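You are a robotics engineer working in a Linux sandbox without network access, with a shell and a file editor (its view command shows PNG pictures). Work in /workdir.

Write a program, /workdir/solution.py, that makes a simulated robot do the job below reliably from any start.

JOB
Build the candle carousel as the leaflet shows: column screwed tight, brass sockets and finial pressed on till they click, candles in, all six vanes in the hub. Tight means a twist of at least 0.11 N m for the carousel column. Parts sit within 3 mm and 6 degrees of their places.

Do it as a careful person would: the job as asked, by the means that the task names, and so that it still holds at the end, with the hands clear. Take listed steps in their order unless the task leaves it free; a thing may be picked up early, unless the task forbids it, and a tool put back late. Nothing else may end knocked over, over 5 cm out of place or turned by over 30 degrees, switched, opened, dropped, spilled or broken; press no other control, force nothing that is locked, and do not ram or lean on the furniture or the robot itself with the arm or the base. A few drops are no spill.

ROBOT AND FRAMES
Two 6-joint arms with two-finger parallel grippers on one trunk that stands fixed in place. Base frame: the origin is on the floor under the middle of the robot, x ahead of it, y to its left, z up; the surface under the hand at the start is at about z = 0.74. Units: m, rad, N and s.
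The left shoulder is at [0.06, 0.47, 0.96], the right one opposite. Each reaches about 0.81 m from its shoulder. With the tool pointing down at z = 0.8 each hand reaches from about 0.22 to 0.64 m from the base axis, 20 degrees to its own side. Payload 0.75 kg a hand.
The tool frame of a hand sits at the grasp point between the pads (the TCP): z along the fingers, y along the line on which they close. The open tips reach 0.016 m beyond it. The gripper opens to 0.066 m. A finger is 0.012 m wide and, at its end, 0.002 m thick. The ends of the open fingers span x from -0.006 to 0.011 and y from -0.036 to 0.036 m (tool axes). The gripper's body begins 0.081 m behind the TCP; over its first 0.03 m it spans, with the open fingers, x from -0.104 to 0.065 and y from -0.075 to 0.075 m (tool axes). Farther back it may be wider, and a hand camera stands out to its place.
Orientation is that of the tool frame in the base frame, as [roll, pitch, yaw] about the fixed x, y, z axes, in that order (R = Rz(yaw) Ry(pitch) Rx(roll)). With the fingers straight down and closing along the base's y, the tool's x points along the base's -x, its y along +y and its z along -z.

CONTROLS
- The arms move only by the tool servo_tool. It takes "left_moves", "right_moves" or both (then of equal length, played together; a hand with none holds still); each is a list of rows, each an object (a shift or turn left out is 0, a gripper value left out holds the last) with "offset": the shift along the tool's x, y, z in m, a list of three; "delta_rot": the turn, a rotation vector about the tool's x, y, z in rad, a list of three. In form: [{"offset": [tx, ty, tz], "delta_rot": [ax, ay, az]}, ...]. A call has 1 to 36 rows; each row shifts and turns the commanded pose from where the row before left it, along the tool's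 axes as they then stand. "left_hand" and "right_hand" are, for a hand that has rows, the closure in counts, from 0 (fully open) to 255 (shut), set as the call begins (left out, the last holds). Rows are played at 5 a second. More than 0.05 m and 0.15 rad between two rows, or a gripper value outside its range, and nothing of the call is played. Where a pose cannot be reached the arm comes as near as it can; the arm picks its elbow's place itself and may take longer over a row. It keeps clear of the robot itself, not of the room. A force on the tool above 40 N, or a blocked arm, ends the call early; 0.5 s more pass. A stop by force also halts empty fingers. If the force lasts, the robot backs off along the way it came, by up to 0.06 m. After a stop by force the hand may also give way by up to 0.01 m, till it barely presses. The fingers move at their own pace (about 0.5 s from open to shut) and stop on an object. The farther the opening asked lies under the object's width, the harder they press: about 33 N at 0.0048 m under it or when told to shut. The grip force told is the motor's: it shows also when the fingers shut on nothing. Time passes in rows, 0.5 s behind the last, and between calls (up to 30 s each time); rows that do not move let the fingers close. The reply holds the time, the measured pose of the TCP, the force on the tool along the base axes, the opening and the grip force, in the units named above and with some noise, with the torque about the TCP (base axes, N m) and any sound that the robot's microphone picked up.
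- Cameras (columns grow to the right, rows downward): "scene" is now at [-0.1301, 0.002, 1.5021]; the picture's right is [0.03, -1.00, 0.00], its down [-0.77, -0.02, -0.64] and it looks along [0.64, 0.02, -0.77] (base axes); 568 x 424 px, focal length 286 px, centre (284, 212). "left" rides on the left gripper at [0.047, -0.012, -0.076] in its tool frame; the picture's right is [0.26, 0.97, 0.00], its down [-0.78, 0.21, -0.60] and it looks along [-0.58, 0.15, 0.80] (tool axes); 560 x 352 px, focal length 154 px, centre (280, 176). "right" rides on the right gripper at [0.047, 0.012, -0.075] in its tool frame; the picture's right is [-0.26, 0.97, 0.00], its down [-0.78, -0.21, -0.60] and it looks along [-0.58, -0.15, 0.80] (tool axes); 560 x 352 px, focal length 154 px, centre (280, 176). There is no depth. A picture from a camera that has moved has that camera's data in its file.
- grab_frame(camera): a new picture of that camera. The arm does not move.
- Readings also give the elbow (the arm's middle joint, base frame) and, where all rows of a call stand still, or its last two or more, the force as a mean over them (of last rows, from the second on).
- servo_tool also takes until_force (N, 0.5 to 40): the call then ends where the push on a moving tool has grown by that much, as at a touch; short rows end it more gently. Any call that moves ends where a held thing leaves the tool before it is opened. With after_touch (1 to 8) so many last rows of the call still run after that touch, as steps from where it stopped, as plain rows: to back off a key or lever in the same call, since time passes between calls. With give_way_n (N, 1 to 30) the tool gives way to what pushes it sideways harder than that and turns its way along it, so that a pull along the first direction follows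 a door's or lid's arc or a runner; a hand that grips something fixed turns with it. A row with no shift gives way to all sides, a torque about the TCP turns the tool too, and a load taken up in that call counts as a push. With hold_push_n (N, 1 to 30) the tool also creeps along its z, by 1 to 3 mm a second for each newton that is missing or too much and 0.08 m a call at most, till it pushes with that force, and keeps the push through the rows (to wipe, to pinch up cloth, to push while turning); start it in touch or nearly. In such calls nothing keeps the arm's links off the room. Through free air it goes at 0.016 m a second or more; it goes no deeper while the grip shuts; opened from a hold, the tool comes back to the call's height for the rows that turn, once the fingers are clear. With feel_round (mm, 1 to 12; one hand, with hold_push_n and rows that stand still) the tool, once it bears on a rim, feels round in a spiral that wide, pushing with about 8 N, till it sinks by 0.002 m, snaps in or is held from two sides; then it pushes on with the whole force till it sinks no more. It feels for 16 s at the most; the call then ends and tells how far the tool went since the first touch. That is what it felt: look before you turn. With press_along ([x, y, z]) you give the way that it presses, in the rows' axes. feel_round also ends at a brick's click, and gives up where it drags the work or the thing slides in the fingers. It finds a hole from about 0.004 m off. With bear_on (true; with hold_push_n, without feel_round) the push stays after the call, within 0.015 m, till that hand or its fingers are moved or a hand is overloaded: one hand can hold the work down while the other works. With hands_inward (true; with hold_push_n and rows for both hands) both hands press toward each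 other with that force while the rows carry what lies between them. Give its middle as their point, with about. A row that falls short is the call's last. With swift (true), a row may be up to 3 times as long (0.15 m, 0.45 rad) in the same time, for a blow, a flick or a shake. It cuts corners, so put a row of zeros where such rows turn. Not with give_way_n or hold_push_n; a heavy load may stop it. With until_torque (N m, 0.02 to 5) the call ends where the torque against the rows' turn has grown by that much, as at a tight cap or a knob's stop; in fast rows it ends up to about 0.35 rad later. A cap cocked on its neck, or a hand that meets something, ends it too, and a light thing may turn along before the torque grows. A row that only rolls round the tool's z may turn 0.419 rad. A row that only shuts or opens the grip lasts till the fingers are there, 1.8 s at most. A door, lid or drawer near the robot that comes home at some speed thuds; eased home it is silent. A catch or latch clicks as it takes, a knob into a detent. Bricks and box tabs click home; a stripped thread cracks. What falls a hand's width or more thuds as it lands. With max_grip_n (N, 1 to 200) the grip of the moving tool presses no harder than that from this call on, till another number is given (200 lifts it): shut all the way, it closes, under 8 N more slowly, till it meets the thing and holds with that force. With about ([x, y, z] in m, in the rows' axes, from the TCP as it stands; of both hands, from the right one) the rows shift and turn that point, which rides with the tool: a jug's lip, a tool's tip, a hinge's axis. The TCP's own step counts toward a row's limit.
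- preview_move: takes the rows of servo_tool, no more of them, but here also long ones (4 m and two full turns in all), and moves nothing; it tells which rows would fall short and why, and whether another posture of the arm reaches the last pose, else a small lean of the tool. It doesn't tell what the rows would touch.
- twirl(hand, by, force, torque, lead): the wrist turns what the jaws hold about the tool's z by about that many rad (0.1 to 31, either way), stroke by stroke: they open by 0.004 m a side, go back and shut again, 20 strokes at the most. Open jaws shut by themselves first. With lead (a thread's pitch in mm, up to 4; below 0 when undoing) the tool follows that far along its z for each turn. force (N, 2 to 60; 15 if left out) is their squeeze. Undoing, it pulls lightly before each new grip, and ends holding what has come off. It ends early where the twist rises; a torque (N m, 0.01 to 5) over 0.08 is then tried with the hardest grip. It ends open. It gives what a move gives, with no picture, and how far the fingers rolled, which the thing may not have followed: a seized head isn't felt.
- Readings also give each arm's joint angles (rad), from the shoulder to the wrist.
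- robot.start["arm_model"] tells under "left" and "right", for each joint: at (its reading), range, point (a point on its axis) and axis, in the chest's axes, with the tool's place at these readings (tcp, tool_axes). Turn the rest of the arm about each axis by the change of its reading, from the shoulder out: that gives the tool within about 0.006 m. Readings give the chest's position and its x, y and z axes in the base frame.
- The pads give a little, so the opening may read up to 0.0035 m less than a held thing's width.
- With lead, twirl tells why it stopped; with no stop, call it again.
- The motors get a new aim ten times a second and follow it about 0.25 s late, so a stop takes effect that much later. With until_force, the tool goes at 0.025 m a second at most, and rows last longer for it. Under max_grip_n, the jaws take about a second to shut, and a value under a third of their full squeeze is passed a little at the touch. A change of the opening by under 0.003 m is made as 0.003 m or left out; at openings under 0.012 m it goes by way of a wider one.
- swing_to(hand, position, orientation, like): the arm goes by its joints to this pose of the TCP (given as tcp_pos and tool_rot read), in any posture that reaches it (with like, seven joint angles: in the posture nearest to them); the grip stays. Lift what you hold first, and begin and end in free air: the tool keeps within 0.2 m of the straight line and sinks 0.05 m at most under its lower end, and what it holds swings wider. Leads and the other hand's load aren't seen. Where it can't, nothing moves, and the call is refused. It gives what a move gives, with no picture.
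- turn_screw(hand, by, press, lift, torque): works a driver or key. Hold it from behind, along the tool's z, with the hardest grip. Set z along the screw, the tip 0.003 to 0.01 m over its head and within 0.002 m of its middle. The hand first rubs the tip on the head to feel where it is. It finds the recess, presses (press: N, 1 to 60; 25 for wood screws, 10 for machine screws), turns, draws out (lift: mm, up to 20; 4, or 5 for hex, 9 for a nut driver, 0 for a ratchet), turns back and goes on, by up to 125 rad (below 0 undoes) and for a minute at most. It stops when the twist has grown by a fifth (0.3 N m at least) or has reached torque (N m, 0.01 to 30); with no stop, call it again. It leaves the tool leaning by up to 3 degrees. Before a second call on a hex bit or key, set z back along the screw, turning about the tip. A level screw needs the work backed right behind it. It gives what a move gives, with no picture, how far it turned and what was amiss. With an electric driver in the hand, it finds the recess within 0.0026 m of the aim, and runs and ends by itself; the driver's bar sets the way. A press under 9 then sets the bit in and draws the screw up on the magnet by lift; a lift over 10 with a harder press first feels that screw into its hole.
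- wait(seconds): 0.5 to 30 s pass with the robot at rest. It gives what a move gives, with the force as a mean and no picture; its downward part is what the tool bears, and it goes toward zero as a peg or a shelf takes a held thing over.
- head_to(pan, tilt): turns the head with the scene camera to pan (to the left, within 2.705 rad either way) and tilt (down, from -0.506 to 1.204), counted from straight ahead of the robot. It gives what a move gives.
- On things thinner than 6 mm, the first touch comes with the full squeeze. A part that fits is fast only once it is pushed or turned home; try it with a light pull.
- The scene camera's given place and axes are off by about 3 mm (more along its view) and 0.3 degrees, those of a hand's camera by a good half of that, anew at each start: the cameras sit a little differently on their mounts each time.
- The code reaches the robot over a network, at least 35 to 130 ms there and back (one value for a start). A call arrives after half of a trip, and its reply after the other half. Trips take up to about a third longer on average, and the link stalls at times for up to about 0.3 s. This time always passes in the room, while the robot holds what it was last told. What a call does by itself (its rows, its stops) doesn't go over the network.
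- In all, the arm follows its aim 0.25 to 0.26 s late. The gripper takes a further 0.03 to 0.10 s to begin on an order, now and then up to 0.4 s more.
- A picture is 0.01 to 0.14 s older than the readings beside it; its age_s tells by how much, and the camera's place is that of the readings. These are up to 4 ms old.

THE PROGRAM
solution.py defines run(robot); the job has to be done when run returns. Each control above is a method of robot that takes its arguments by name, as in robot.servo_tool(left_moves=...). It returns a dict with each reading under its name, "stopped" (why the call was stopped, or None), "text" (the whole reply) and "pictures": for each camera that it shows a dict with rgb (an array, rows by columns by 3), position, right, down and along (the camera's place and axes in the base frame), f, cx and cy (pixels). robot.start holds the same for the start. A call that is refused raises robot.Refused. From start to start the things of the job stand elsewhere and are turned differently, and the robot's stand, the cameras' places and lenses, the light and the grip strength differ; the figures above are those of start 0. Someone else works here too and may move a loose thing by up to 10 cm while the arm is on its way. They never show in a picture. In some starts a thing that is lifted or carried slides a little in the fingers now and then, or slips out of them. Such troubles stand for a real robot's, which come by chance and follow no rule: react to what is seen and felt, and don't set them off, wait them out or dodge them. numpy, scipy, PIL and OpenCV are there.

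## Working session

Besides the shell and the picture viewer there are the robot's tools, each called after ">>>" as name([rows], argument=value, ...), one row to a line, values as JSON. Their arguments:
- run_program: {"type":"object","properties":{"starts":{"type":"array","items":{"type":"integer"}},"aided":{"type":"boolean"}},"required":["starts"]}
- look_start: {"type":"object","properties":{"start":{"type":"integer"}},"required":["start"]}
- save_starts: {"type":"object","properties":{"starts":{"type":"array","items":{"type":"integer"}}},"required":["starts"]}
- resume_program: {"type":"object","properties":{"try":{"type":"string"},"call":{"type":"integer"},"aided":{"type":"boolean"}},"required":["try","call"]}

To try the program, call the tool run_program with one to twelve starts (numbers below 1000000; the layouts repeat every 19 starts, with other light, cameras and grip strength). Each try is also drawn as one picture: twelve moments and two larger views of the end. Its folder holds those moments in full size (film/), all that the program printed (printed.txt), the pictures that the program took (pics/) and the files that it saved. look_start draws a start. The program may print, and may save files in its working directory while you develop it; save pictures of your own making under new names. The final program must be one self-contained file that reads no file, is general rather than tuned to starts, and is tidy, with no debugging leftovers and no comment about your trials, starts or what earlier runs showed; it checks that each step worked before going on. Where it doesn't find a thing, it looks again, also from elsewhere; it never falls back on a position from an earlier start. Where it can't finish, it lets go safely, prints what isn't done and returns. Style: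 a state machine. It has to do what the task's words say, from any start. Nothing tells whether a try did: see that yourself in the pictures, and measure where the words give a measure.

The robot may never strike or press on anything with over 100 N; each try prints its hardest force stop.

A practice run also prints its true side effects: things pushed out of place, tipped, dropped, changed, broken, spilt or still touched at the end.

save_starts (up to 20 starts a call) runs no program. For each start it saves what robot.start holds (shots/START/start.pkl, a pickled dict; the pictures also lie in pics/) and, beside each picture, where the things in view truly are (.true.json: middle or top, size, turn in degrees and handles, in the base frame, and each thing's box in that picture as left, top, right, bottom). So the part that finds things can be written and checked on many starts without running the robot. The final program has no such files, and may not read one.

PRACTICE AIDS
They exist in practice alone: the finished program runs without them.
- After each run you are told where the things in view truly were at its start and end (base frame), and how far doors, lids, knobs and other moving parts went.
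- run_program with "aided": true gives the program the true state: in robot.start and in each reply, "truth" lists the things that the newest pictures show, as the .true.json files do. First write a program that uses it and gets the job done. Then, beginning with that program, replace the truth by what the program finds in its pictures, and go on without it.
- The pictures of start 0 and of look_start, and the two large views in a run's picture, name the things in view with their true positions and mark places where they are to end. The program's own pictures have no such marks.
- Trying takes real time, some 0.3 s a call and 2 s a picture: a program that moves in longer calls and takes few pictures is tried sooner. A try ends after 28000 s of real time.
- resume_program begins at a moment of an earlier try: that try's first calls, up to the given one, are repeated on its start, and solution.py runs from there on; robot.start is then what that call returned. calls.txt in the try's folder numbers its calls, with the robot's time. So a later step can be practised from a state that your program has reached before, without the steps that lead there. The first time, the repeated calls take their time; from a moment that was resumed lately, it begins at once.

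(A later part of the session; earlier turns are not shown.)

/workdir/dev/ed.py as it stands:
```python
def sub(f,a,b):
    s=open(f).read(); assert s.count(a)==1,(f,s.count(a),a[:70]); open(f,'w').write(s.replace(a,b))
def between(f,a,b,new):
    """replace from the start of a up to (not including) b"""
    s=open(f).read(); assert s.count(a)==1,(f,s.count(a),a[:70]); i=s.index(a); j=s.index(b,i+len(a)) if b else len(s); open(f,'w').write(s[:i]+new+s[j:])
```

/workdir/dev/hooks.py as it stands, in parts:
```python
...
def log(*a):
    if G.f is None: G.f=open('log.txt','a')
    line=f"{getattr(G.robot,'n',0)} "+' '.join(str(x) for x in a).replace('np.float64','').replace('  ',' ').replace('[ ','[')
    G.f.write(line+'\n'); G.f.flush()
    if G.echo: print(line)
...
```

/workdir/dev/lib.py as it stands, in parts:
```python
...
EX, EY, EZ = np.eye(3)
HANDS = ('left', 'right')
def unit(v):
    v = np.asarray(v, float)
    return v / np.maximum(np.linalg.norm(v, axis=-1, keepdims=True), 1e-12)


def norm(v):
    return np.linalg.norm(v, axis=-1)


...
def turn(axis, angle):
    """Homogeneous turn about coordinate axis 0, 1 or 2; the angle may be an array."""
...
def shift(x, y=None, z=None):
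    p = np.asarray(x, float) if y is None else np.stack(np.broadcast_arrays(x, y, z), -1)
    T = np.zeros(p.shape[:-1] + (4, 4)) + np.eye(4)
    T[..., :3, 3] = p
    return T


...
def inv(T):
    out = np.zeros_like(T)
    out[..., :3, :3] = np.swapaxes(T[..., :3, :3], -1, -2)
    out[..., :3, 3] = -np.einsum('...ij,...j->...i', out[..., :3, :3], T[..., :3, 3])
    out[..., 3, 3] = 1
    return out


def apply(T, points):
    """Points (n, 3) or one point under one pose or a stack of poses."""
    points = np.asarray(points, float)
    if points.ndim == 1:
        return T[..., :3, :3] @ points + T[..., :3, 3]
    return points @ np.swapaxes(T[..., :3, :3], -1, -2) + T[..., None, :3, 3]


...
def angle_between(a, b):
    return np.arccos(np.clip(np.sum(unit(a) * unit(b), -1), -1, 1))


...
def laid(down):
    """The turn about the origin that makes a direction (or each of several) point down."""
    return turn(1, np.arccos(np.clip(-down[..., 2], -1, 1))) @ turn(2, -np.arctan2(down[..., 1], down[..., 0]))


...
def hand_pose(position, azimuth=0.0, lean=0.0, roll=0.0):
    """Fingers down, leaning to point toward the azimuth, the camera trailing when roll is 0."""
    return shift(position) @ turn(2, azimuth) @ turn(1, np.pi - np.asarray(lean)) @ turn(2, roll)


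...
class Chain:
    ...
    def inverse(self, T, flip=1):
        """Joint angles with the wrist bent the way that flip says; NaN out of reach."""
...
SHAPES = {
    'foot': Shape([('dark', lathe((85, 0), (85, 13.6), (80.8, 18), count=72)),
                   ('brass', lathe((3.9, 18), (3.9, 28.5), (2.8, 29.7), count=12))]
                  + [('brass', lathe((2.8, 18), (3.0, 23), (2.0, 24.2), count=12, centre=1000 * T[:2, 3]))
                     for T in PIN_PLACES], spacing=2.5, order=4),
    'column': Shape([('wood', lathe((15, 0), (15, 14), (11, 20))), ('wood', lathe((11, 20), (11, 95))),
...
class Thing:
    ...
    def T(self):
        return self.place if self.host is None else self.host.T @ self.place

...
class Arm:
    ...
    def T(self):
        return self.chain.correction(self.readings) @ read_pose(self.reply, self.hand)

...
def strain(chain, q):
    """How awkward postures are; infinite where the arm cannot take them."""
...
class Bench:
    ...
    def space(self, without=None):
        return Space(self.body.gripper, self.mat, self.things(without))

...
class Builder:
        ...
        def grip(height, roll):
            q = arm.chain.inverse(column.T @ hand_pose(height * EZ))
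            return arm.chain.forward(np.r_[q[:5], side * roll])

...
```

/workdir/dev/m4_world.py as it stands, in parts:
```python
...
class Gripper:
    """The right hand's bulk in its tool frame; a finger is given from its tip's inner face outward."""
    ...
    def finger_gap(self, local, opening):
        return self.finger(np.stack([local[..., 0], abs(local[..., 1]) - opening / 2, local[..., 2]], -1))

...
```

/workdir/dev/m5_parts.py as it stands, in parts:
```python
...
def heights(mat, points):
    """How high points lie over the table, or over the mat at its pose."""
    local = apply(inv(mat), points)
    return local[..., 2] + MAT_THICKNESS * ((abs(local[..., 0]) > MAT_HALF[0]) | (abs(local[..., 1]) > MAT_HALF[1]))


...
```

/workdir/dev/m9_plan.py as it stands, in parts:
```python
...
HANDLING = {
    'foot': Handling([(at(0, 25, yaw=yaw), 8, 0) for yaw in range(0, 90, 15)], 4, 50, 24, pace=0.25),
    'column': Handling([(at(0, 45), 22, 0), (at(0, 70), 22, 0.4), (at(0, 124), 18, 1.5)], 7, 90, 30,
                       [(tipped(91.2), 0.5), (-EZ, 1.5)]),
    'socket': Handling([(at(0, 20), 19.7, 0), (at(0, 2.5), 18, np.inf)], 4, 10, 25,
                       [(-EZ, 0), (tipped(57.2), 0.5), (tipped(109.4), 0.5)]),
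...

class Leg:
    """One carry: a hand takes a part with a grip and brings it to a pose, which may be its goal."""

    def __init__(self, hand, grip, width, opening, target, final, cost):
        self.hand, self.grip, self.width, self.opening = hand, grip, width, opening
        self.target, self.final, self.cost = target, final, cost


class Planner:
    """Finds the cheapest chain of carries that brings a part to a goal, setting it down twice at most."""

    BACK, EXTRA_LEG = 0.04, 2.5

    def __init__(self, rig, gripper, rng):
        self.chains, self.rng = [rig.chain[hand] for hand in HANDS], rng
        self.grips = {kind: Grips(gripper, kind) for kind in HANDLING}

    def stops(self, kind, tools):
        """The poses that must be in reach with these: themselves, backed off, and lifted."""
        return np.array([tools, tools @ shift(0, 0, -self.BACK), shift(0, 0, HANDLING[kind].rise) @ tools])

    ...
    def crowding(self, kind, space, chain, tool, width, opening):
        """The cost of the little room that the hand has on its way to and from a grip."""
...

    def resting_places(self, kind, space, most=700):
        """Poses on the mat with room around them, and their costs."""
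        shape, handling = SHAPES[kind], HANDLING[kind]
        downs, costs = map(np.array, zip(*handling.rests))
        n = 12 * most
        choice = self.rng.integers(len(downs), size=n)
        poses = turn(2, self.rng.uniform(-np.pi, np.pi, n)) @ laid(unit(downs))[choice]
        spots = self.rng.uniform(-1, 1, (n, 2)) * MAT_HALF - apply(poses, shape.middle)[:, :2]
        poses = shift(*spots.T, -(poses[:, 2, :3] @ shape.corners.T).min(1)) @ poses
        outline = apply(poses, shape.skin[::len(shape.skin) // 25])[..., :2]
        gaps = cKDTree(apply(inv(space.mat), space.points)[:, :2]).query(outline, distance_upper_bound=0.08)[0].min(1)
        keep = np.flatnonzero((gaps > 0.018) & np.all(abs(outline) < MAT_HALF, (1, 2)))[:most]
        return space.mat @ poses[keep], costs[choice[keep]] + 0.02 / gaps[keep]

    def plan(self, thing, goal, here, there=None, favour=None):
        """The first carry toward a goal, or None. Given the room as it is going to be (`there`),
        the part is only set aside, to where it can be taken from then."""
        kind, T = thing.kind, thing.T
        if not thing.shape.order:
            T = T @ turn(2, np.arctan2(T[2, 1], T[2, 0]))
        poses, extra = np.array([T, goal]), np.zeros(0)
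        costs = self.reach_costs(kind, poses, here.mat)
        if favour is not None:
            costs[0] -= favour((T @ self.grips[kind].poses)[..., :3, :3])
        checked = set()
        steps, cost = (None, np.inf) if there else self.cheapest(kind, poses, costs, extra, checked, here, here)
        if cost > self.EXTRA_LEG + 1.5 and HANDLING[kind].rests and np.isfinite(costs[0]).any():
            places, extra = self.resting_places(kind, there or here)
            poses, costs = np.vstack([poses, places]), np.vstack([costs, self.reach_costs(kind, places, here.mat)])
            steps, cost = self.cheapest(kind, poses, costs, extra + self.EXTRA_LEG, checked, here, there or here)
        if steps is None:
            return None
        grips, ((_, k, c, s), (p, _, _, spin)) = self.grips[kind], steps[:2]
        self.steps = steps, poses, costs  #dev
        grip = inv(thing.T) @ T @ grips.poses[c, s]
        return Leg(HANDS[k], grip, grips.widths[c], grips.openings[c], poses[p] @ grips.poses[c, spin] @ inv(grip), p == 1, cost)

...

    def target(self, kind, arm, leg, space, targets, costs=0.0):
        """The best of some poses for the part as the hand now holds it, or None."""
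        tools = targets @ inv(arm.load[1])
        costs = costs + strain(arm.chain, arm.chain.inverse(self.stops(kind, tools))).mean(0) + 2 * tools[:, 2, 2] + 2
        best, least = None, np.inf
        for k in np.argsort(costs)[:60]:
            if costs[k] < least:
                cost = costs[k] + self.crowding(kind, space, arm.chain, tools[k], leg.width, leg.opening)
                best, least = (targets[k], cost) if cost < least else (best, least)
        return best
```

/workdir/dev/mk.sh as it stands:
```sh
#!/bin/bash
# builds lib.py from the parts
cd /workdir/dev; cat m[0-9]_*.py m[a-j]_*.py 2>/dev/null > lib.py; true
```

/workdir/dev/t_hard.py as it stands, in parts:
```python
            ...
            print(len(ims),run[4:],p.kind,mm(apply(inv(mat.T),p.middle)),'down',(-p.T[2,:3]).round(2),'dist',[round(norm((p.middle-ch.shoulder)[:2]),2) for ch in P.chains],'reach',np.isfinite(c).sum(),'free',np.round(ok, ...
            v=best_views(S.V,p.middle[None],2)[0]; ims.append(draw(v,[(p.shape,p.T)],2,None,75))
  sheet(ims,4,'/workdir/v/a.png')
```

View /workdir/v/a.png

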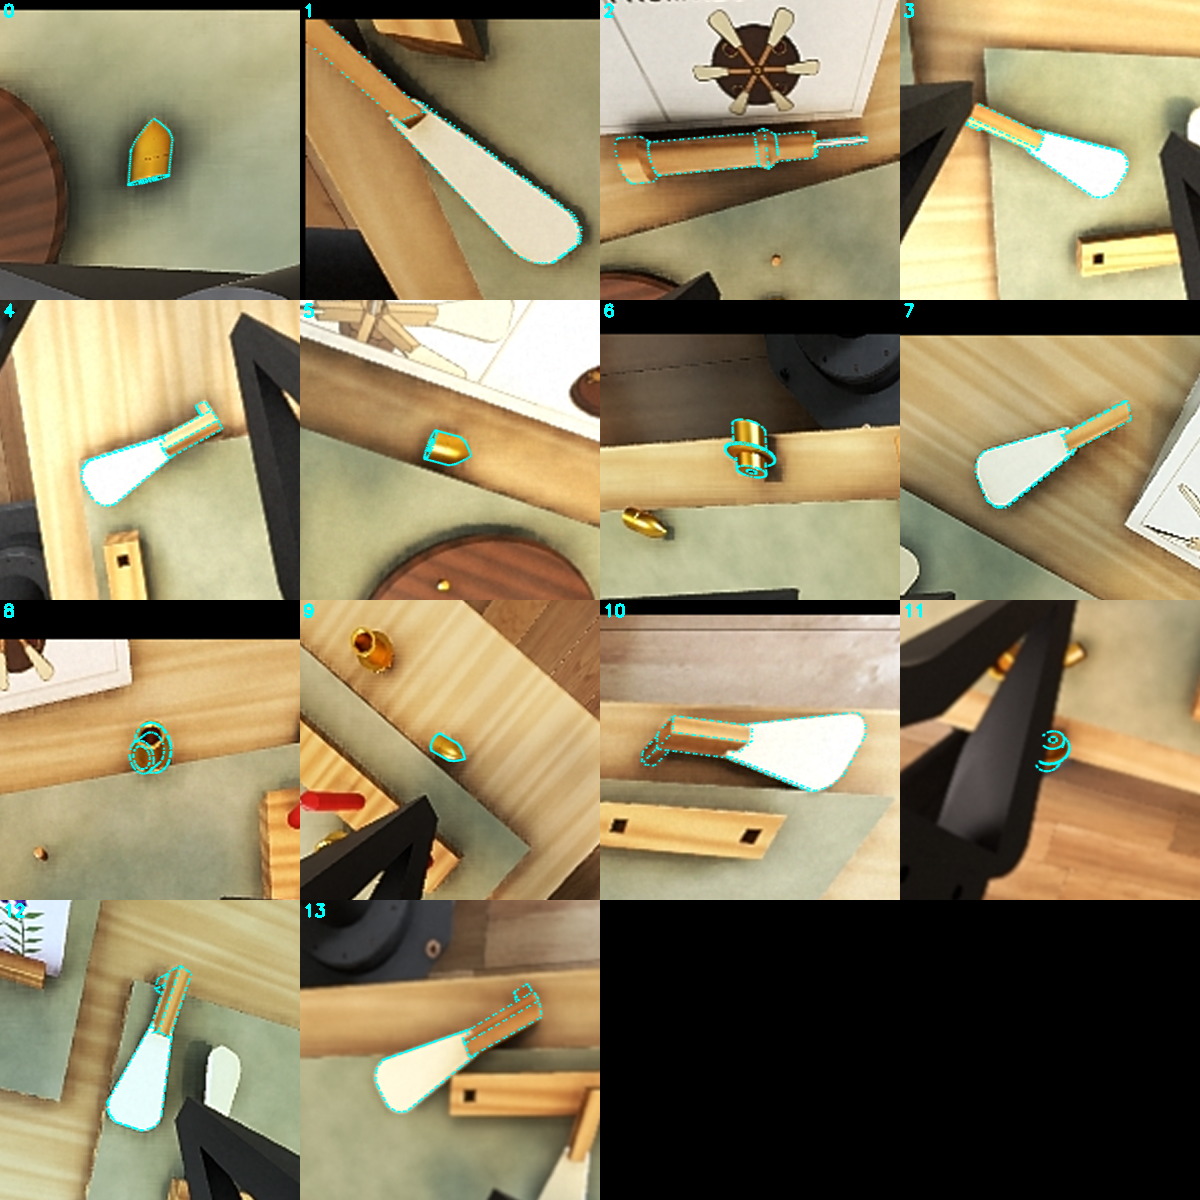

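```bash
cd /workdir/dev; python3 - <<'EOF'
from ed import *
f='m9_plan.py'
between(f,'class Leg:','class Planner:','''class Leg:
    """One carry: a hand takes a part with a grip and brings it to a pose, which may be its goal.
    With a rough grip the part may turn as the fingers close, so it is carried the way it lay."""

    def __init__(self, hand, grip, width, opening, cost, target=None, final=False):
        self.hand, self.grip, self.width, self.opening, self.cost = hand, grip, width, opening, cost
        self.target, self.final, self.rough = target, final, target is None


''')
sub(f,"        self.chains, self.rng = [rig.chain[hand] for hand in HANDS], rng","        self.chains, self.gripper, self.rng = [rig.chain[hand] for hand in HANDS], gripper, rng")
sub(f,"grips.openings[c], poses[p] @ grips.poses[c, spin] @ inv(grip), p == 1, cost)","grips.openings[c], cost, poses[p] @ grips.poses[c, spin] @ inv(grip), p == 1)")
between(f,'    def resting_places(','        spots = self.rng','''    def resting_places(self, kind, space, rests=None, most=700):
        """Poses on the mat with room around them, and their costs."""
        shape, n = SHAPES[kind], 12 * most
        downs, costs = map(np.array, zip(*(rests or HANDLING[kind].rests)))
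        choice = self.rng.integers(len(downs), size=n)
        poses = turn(2, self.rng.uniform(-np.pi, np.pi, n)) @ laid(unit(downs))[choice]
''')
sub(f,'    def target(self','''    def rough_plan(self, thing, space):
        """A carry for a part that lies where no proper grip reaches it, or None."""
        rng, n, best = self.rng, 12000, None
        holds, widths, _ = map(np.array, zip(*HANDLING[thing.kind].holds))
        surface = apply(thing.T, thing.shape.skin)
        for hand, chain in zip(HANDS, self.chains):
            choice, depths = rng.integers(len(holds), size=n), rng.uniform(0.001, 0.005, n)
            azimuths = np.arctan2(*(thing.middle - chain.shoulder)[1::-1]) + rng.normal(0, 0.8, n)
            tools = hand_pose((thing.T @ holds[choice])[:, :3, 3], azimuths, rng.uniform(0, 1, n), rng.uniform(-np.pi, np.pi, n))
            tools = tools @ shift(np.c_[rng.normal(0, 0.0015, (n, 2)), depths] - Gripper.TIP)
            openings = np.minimum(widths[choice] / 1000 + rng.uniform(0.006, 0.022, n), Gripper.WIDEST)
            skews = tools[:, :3, 1] @ thing.T[:3, 0 if thing.shape.order == 1 else 2]
            costs = strain(chain, chain.inverse(self.stops(thing.kind, tools))).mean(0) + 8 * skews ** 2 + 0.005 / depths
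            for side in (-0.5, 0.5):
                costs[heights(space.mat, apply(tools @ shift(0, side * openings, 0), Gripper.TIP)) < 0] = np.inf
            for k in np.argsort(costs)[:2500]:
                if costs[k] < (best.cost if best else np.inf):
                    local = apply(shift(0, 0, np.arange(3) * 0.005) @ inv(tools[k]), surface)
                    gap, width = self.gripper.finger_gap(local, openings[k]).min(), widths[choice[k]] / 1000
                    if gap > 0.0015:
                        cost = costs[k] + 0.003 / gap + self.crowding(thing.kind, space, chain, tools[k], width, openings[k])
                        if cost < (best.cost if best else np.inf):
                            best = Leg(hand, inv(thing.T) @ tools[k], width, openings[k], cost)
        return best

    def target(self''')
s=open(f).read()+'''
    def spot(self, thing, arm, leg, space):
        """A pose on the open mat, in easy reach, for a held part turned the way it lay; or None."""
        places, costs = self.resting_places(thing.kind, space, [(-thing.T[2, :3], 0)])
        far = np.maximum(norm((places[:, :3, 3] - arm.chain.shoulder)[:, :2]) - 0.46, 0)
        return self.target(thing.kind, arm, leg, space, places, 2 * costs + 15 * far)
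'''
open(f,'w').write(s)
sub('t_hard.py',"            v=best_views","""            t0=time.time(); L=P.rough_plan(p,sp)
            if L: W=p.T@L.grip; print('    rough',L.hand,round(L.cost,1),'open',mm(L.opening),'lean',deg(angle_between(W[:3,2],-EZ)),'y in part',L.grip[:3,1].round(2),'tilt y',deg(np.arcsin(W[2,1])),'tip',mm(apply(L.grip,Gripper.TIP)),f'{time.time()-t0:.1f}s')
            v=best_views""")
EOF
./mk.sh; python3 t_hard.py | sed 's/np.float64//g'
```

```text
0 start0 finial [  59.1 -120.8    8.4] down [-1.  -0.1 -0. ] dist [(0.68), (0.69)] reach 3 free [0.6 0.6]
    rough left 2.0 open 36.4 lean 42.8 y in part [-0.08  0.98 -0.16] tilt y 0.7 tip [-1.7  0.5 13.4] 0.3s
1 start1 vane [-146.2  120.8    3.4] down [ 0.05  0.3  -0.95] dist [(0.45), (0.62)] reach 6 free []
    rough left 2.2 open 33.2 lean 18.3 y in part [0.06 0.81 0.58] tilt y 18.1 tip [27.4  1.6  2.3] 1.4s
2 start1 column [ 196.1 -155.1    2.2] down [-0.77 -0.63  0.02] dist [(0.88), (0.65)] reach 5 free [0.3 0.4]
    rough right 2.2 open 41.7 lean 26.5 y in part [ 0.81 -0.58  0.07] tilt y 15.1 tip [-3.3 -2.7 41.8] 0.8s
3 start4 vane [ 96.8 351.5   4. ] down [ 0.04  0.29 -0.96] dist [(0.59), (1.16)] reach 0 free []
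    rough left 2.0 open 31.2 lean 11.8 y in part [-0.05  0.96  0.29] tilt y 0.0 tip [15.6  2.   1. ] 0.9s
4 start4 vane [-104.6  391.1    1. ] down [ 0.05  0.48 -0.87] dist [(0.4), (1.11)] reach 12 free []
    rough left 2.0 open 32.3 lean 20.8 y in part [ 0.07 -0.65 -0.76] tilt y -20.8 tip [25.1  4.2  3.5] 0.9s
5 start4 finial [174.2  66.3  -2.7] down [-0.88 -0.47 -0.  ] dist [(0.7), (0.97)] reach 0 free []
    rough left 10.8 open 30.3 lean 49.1 y in part [-0.05 -0.57 -0.82] tilt y -18.5 tip [ 3.7 -2.1 10. ] 0.2s
6 start5 socket [-190.8   28.9    2.4] down [ 0.73 -0.6   0.33] dist [(0.48), (0.58)] reach 10 free [0.2 0.2]
    rough right 1.8 open 40.4 lean 3.1 y in part [-0.66 -0.75  0.05] tilt y 0.6 tip [ 3.6 -2.8 21.9] 1.3s
7 start7 vane [232.2 261.5  -3.5] down [ 0.16  0.47 -0.87] dist [(0.7), (1.02)] reach 0 free []
    rough left 2.5 open 28.1 lean 44.9 y in part [-0.05 -0.98 -0.19] tilt y 17.4 tip [21.3  1.3  3.2] 0.1s
8 start7 socket [ 170.5 -239.     2.6] down [ 0.84 -0.08 -0.54] dist [(0.91), (0.67)] reach 0 free []
    rough right 3.8 open 36.0 lean 47.1 y in part [ 0.01 -0.96  0.27] tilt y 3.1 tip [-3.3 -1.  16.4] 0.2s
9 start9 finial [ -59.9 -406.2   -3. ] down [-0.96  0.29 -0.  ] dist [(1.0), (0.33)] reach 0 free []
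    rough right 4.5 open 22.0 lean 12.5 y in part [0.49 0.87 0.04] tilt y 12.3 tip [-3.1  1.1  7.5] 0.7s
10 start12 vane [-178.1  306.8   -2.5] down [ 0.14  0.6  -0.79] dist [(0.29), (0.85)] reach 29 free []
    rough left 1.9 open 27.5 lean 16.9 y in part [ 0.03 -0.92 -0.4 ] tilt y 13.7 tip [25.3  0.9  0.7] 0.7s
11 start12 socket [-189.8 -207.6    2.5] down [-0.83 -0.44  0.33] dist [(0.69), (0.38)] reach 7 free [0.3 1.1]
    rough right 2.0 open 38.4 lean 5.6 y in part [ 0.4  -0.92 -0.  ] tilt y -4.3 tip [-4.3 -2.4  2.1] 0.7s
12 start13 vane [114.7 369.2   2.7] down [ 0.03  0.29 -0.96] dist [(0.56), (1.13)] reach 0 free []
    rough left 2.2 open 30.4 lean 11.5 y in part [-0.   -0.98 -0.22] tilt y 4.1 tip [24.6  0.1  0.9] 0.6s
13 start18 vane [-161.1  156.1    1.4] down [ 0.05  0.47 -0.88] dist [(0.32), (0.74)] reach 23 free []
    rough left 2.1 open 29.2 lean 1.6 y in part [-0.02  0.88  0.48] tilt y 0.7 tip [9.9 1.6 1. ] 0.6s
```

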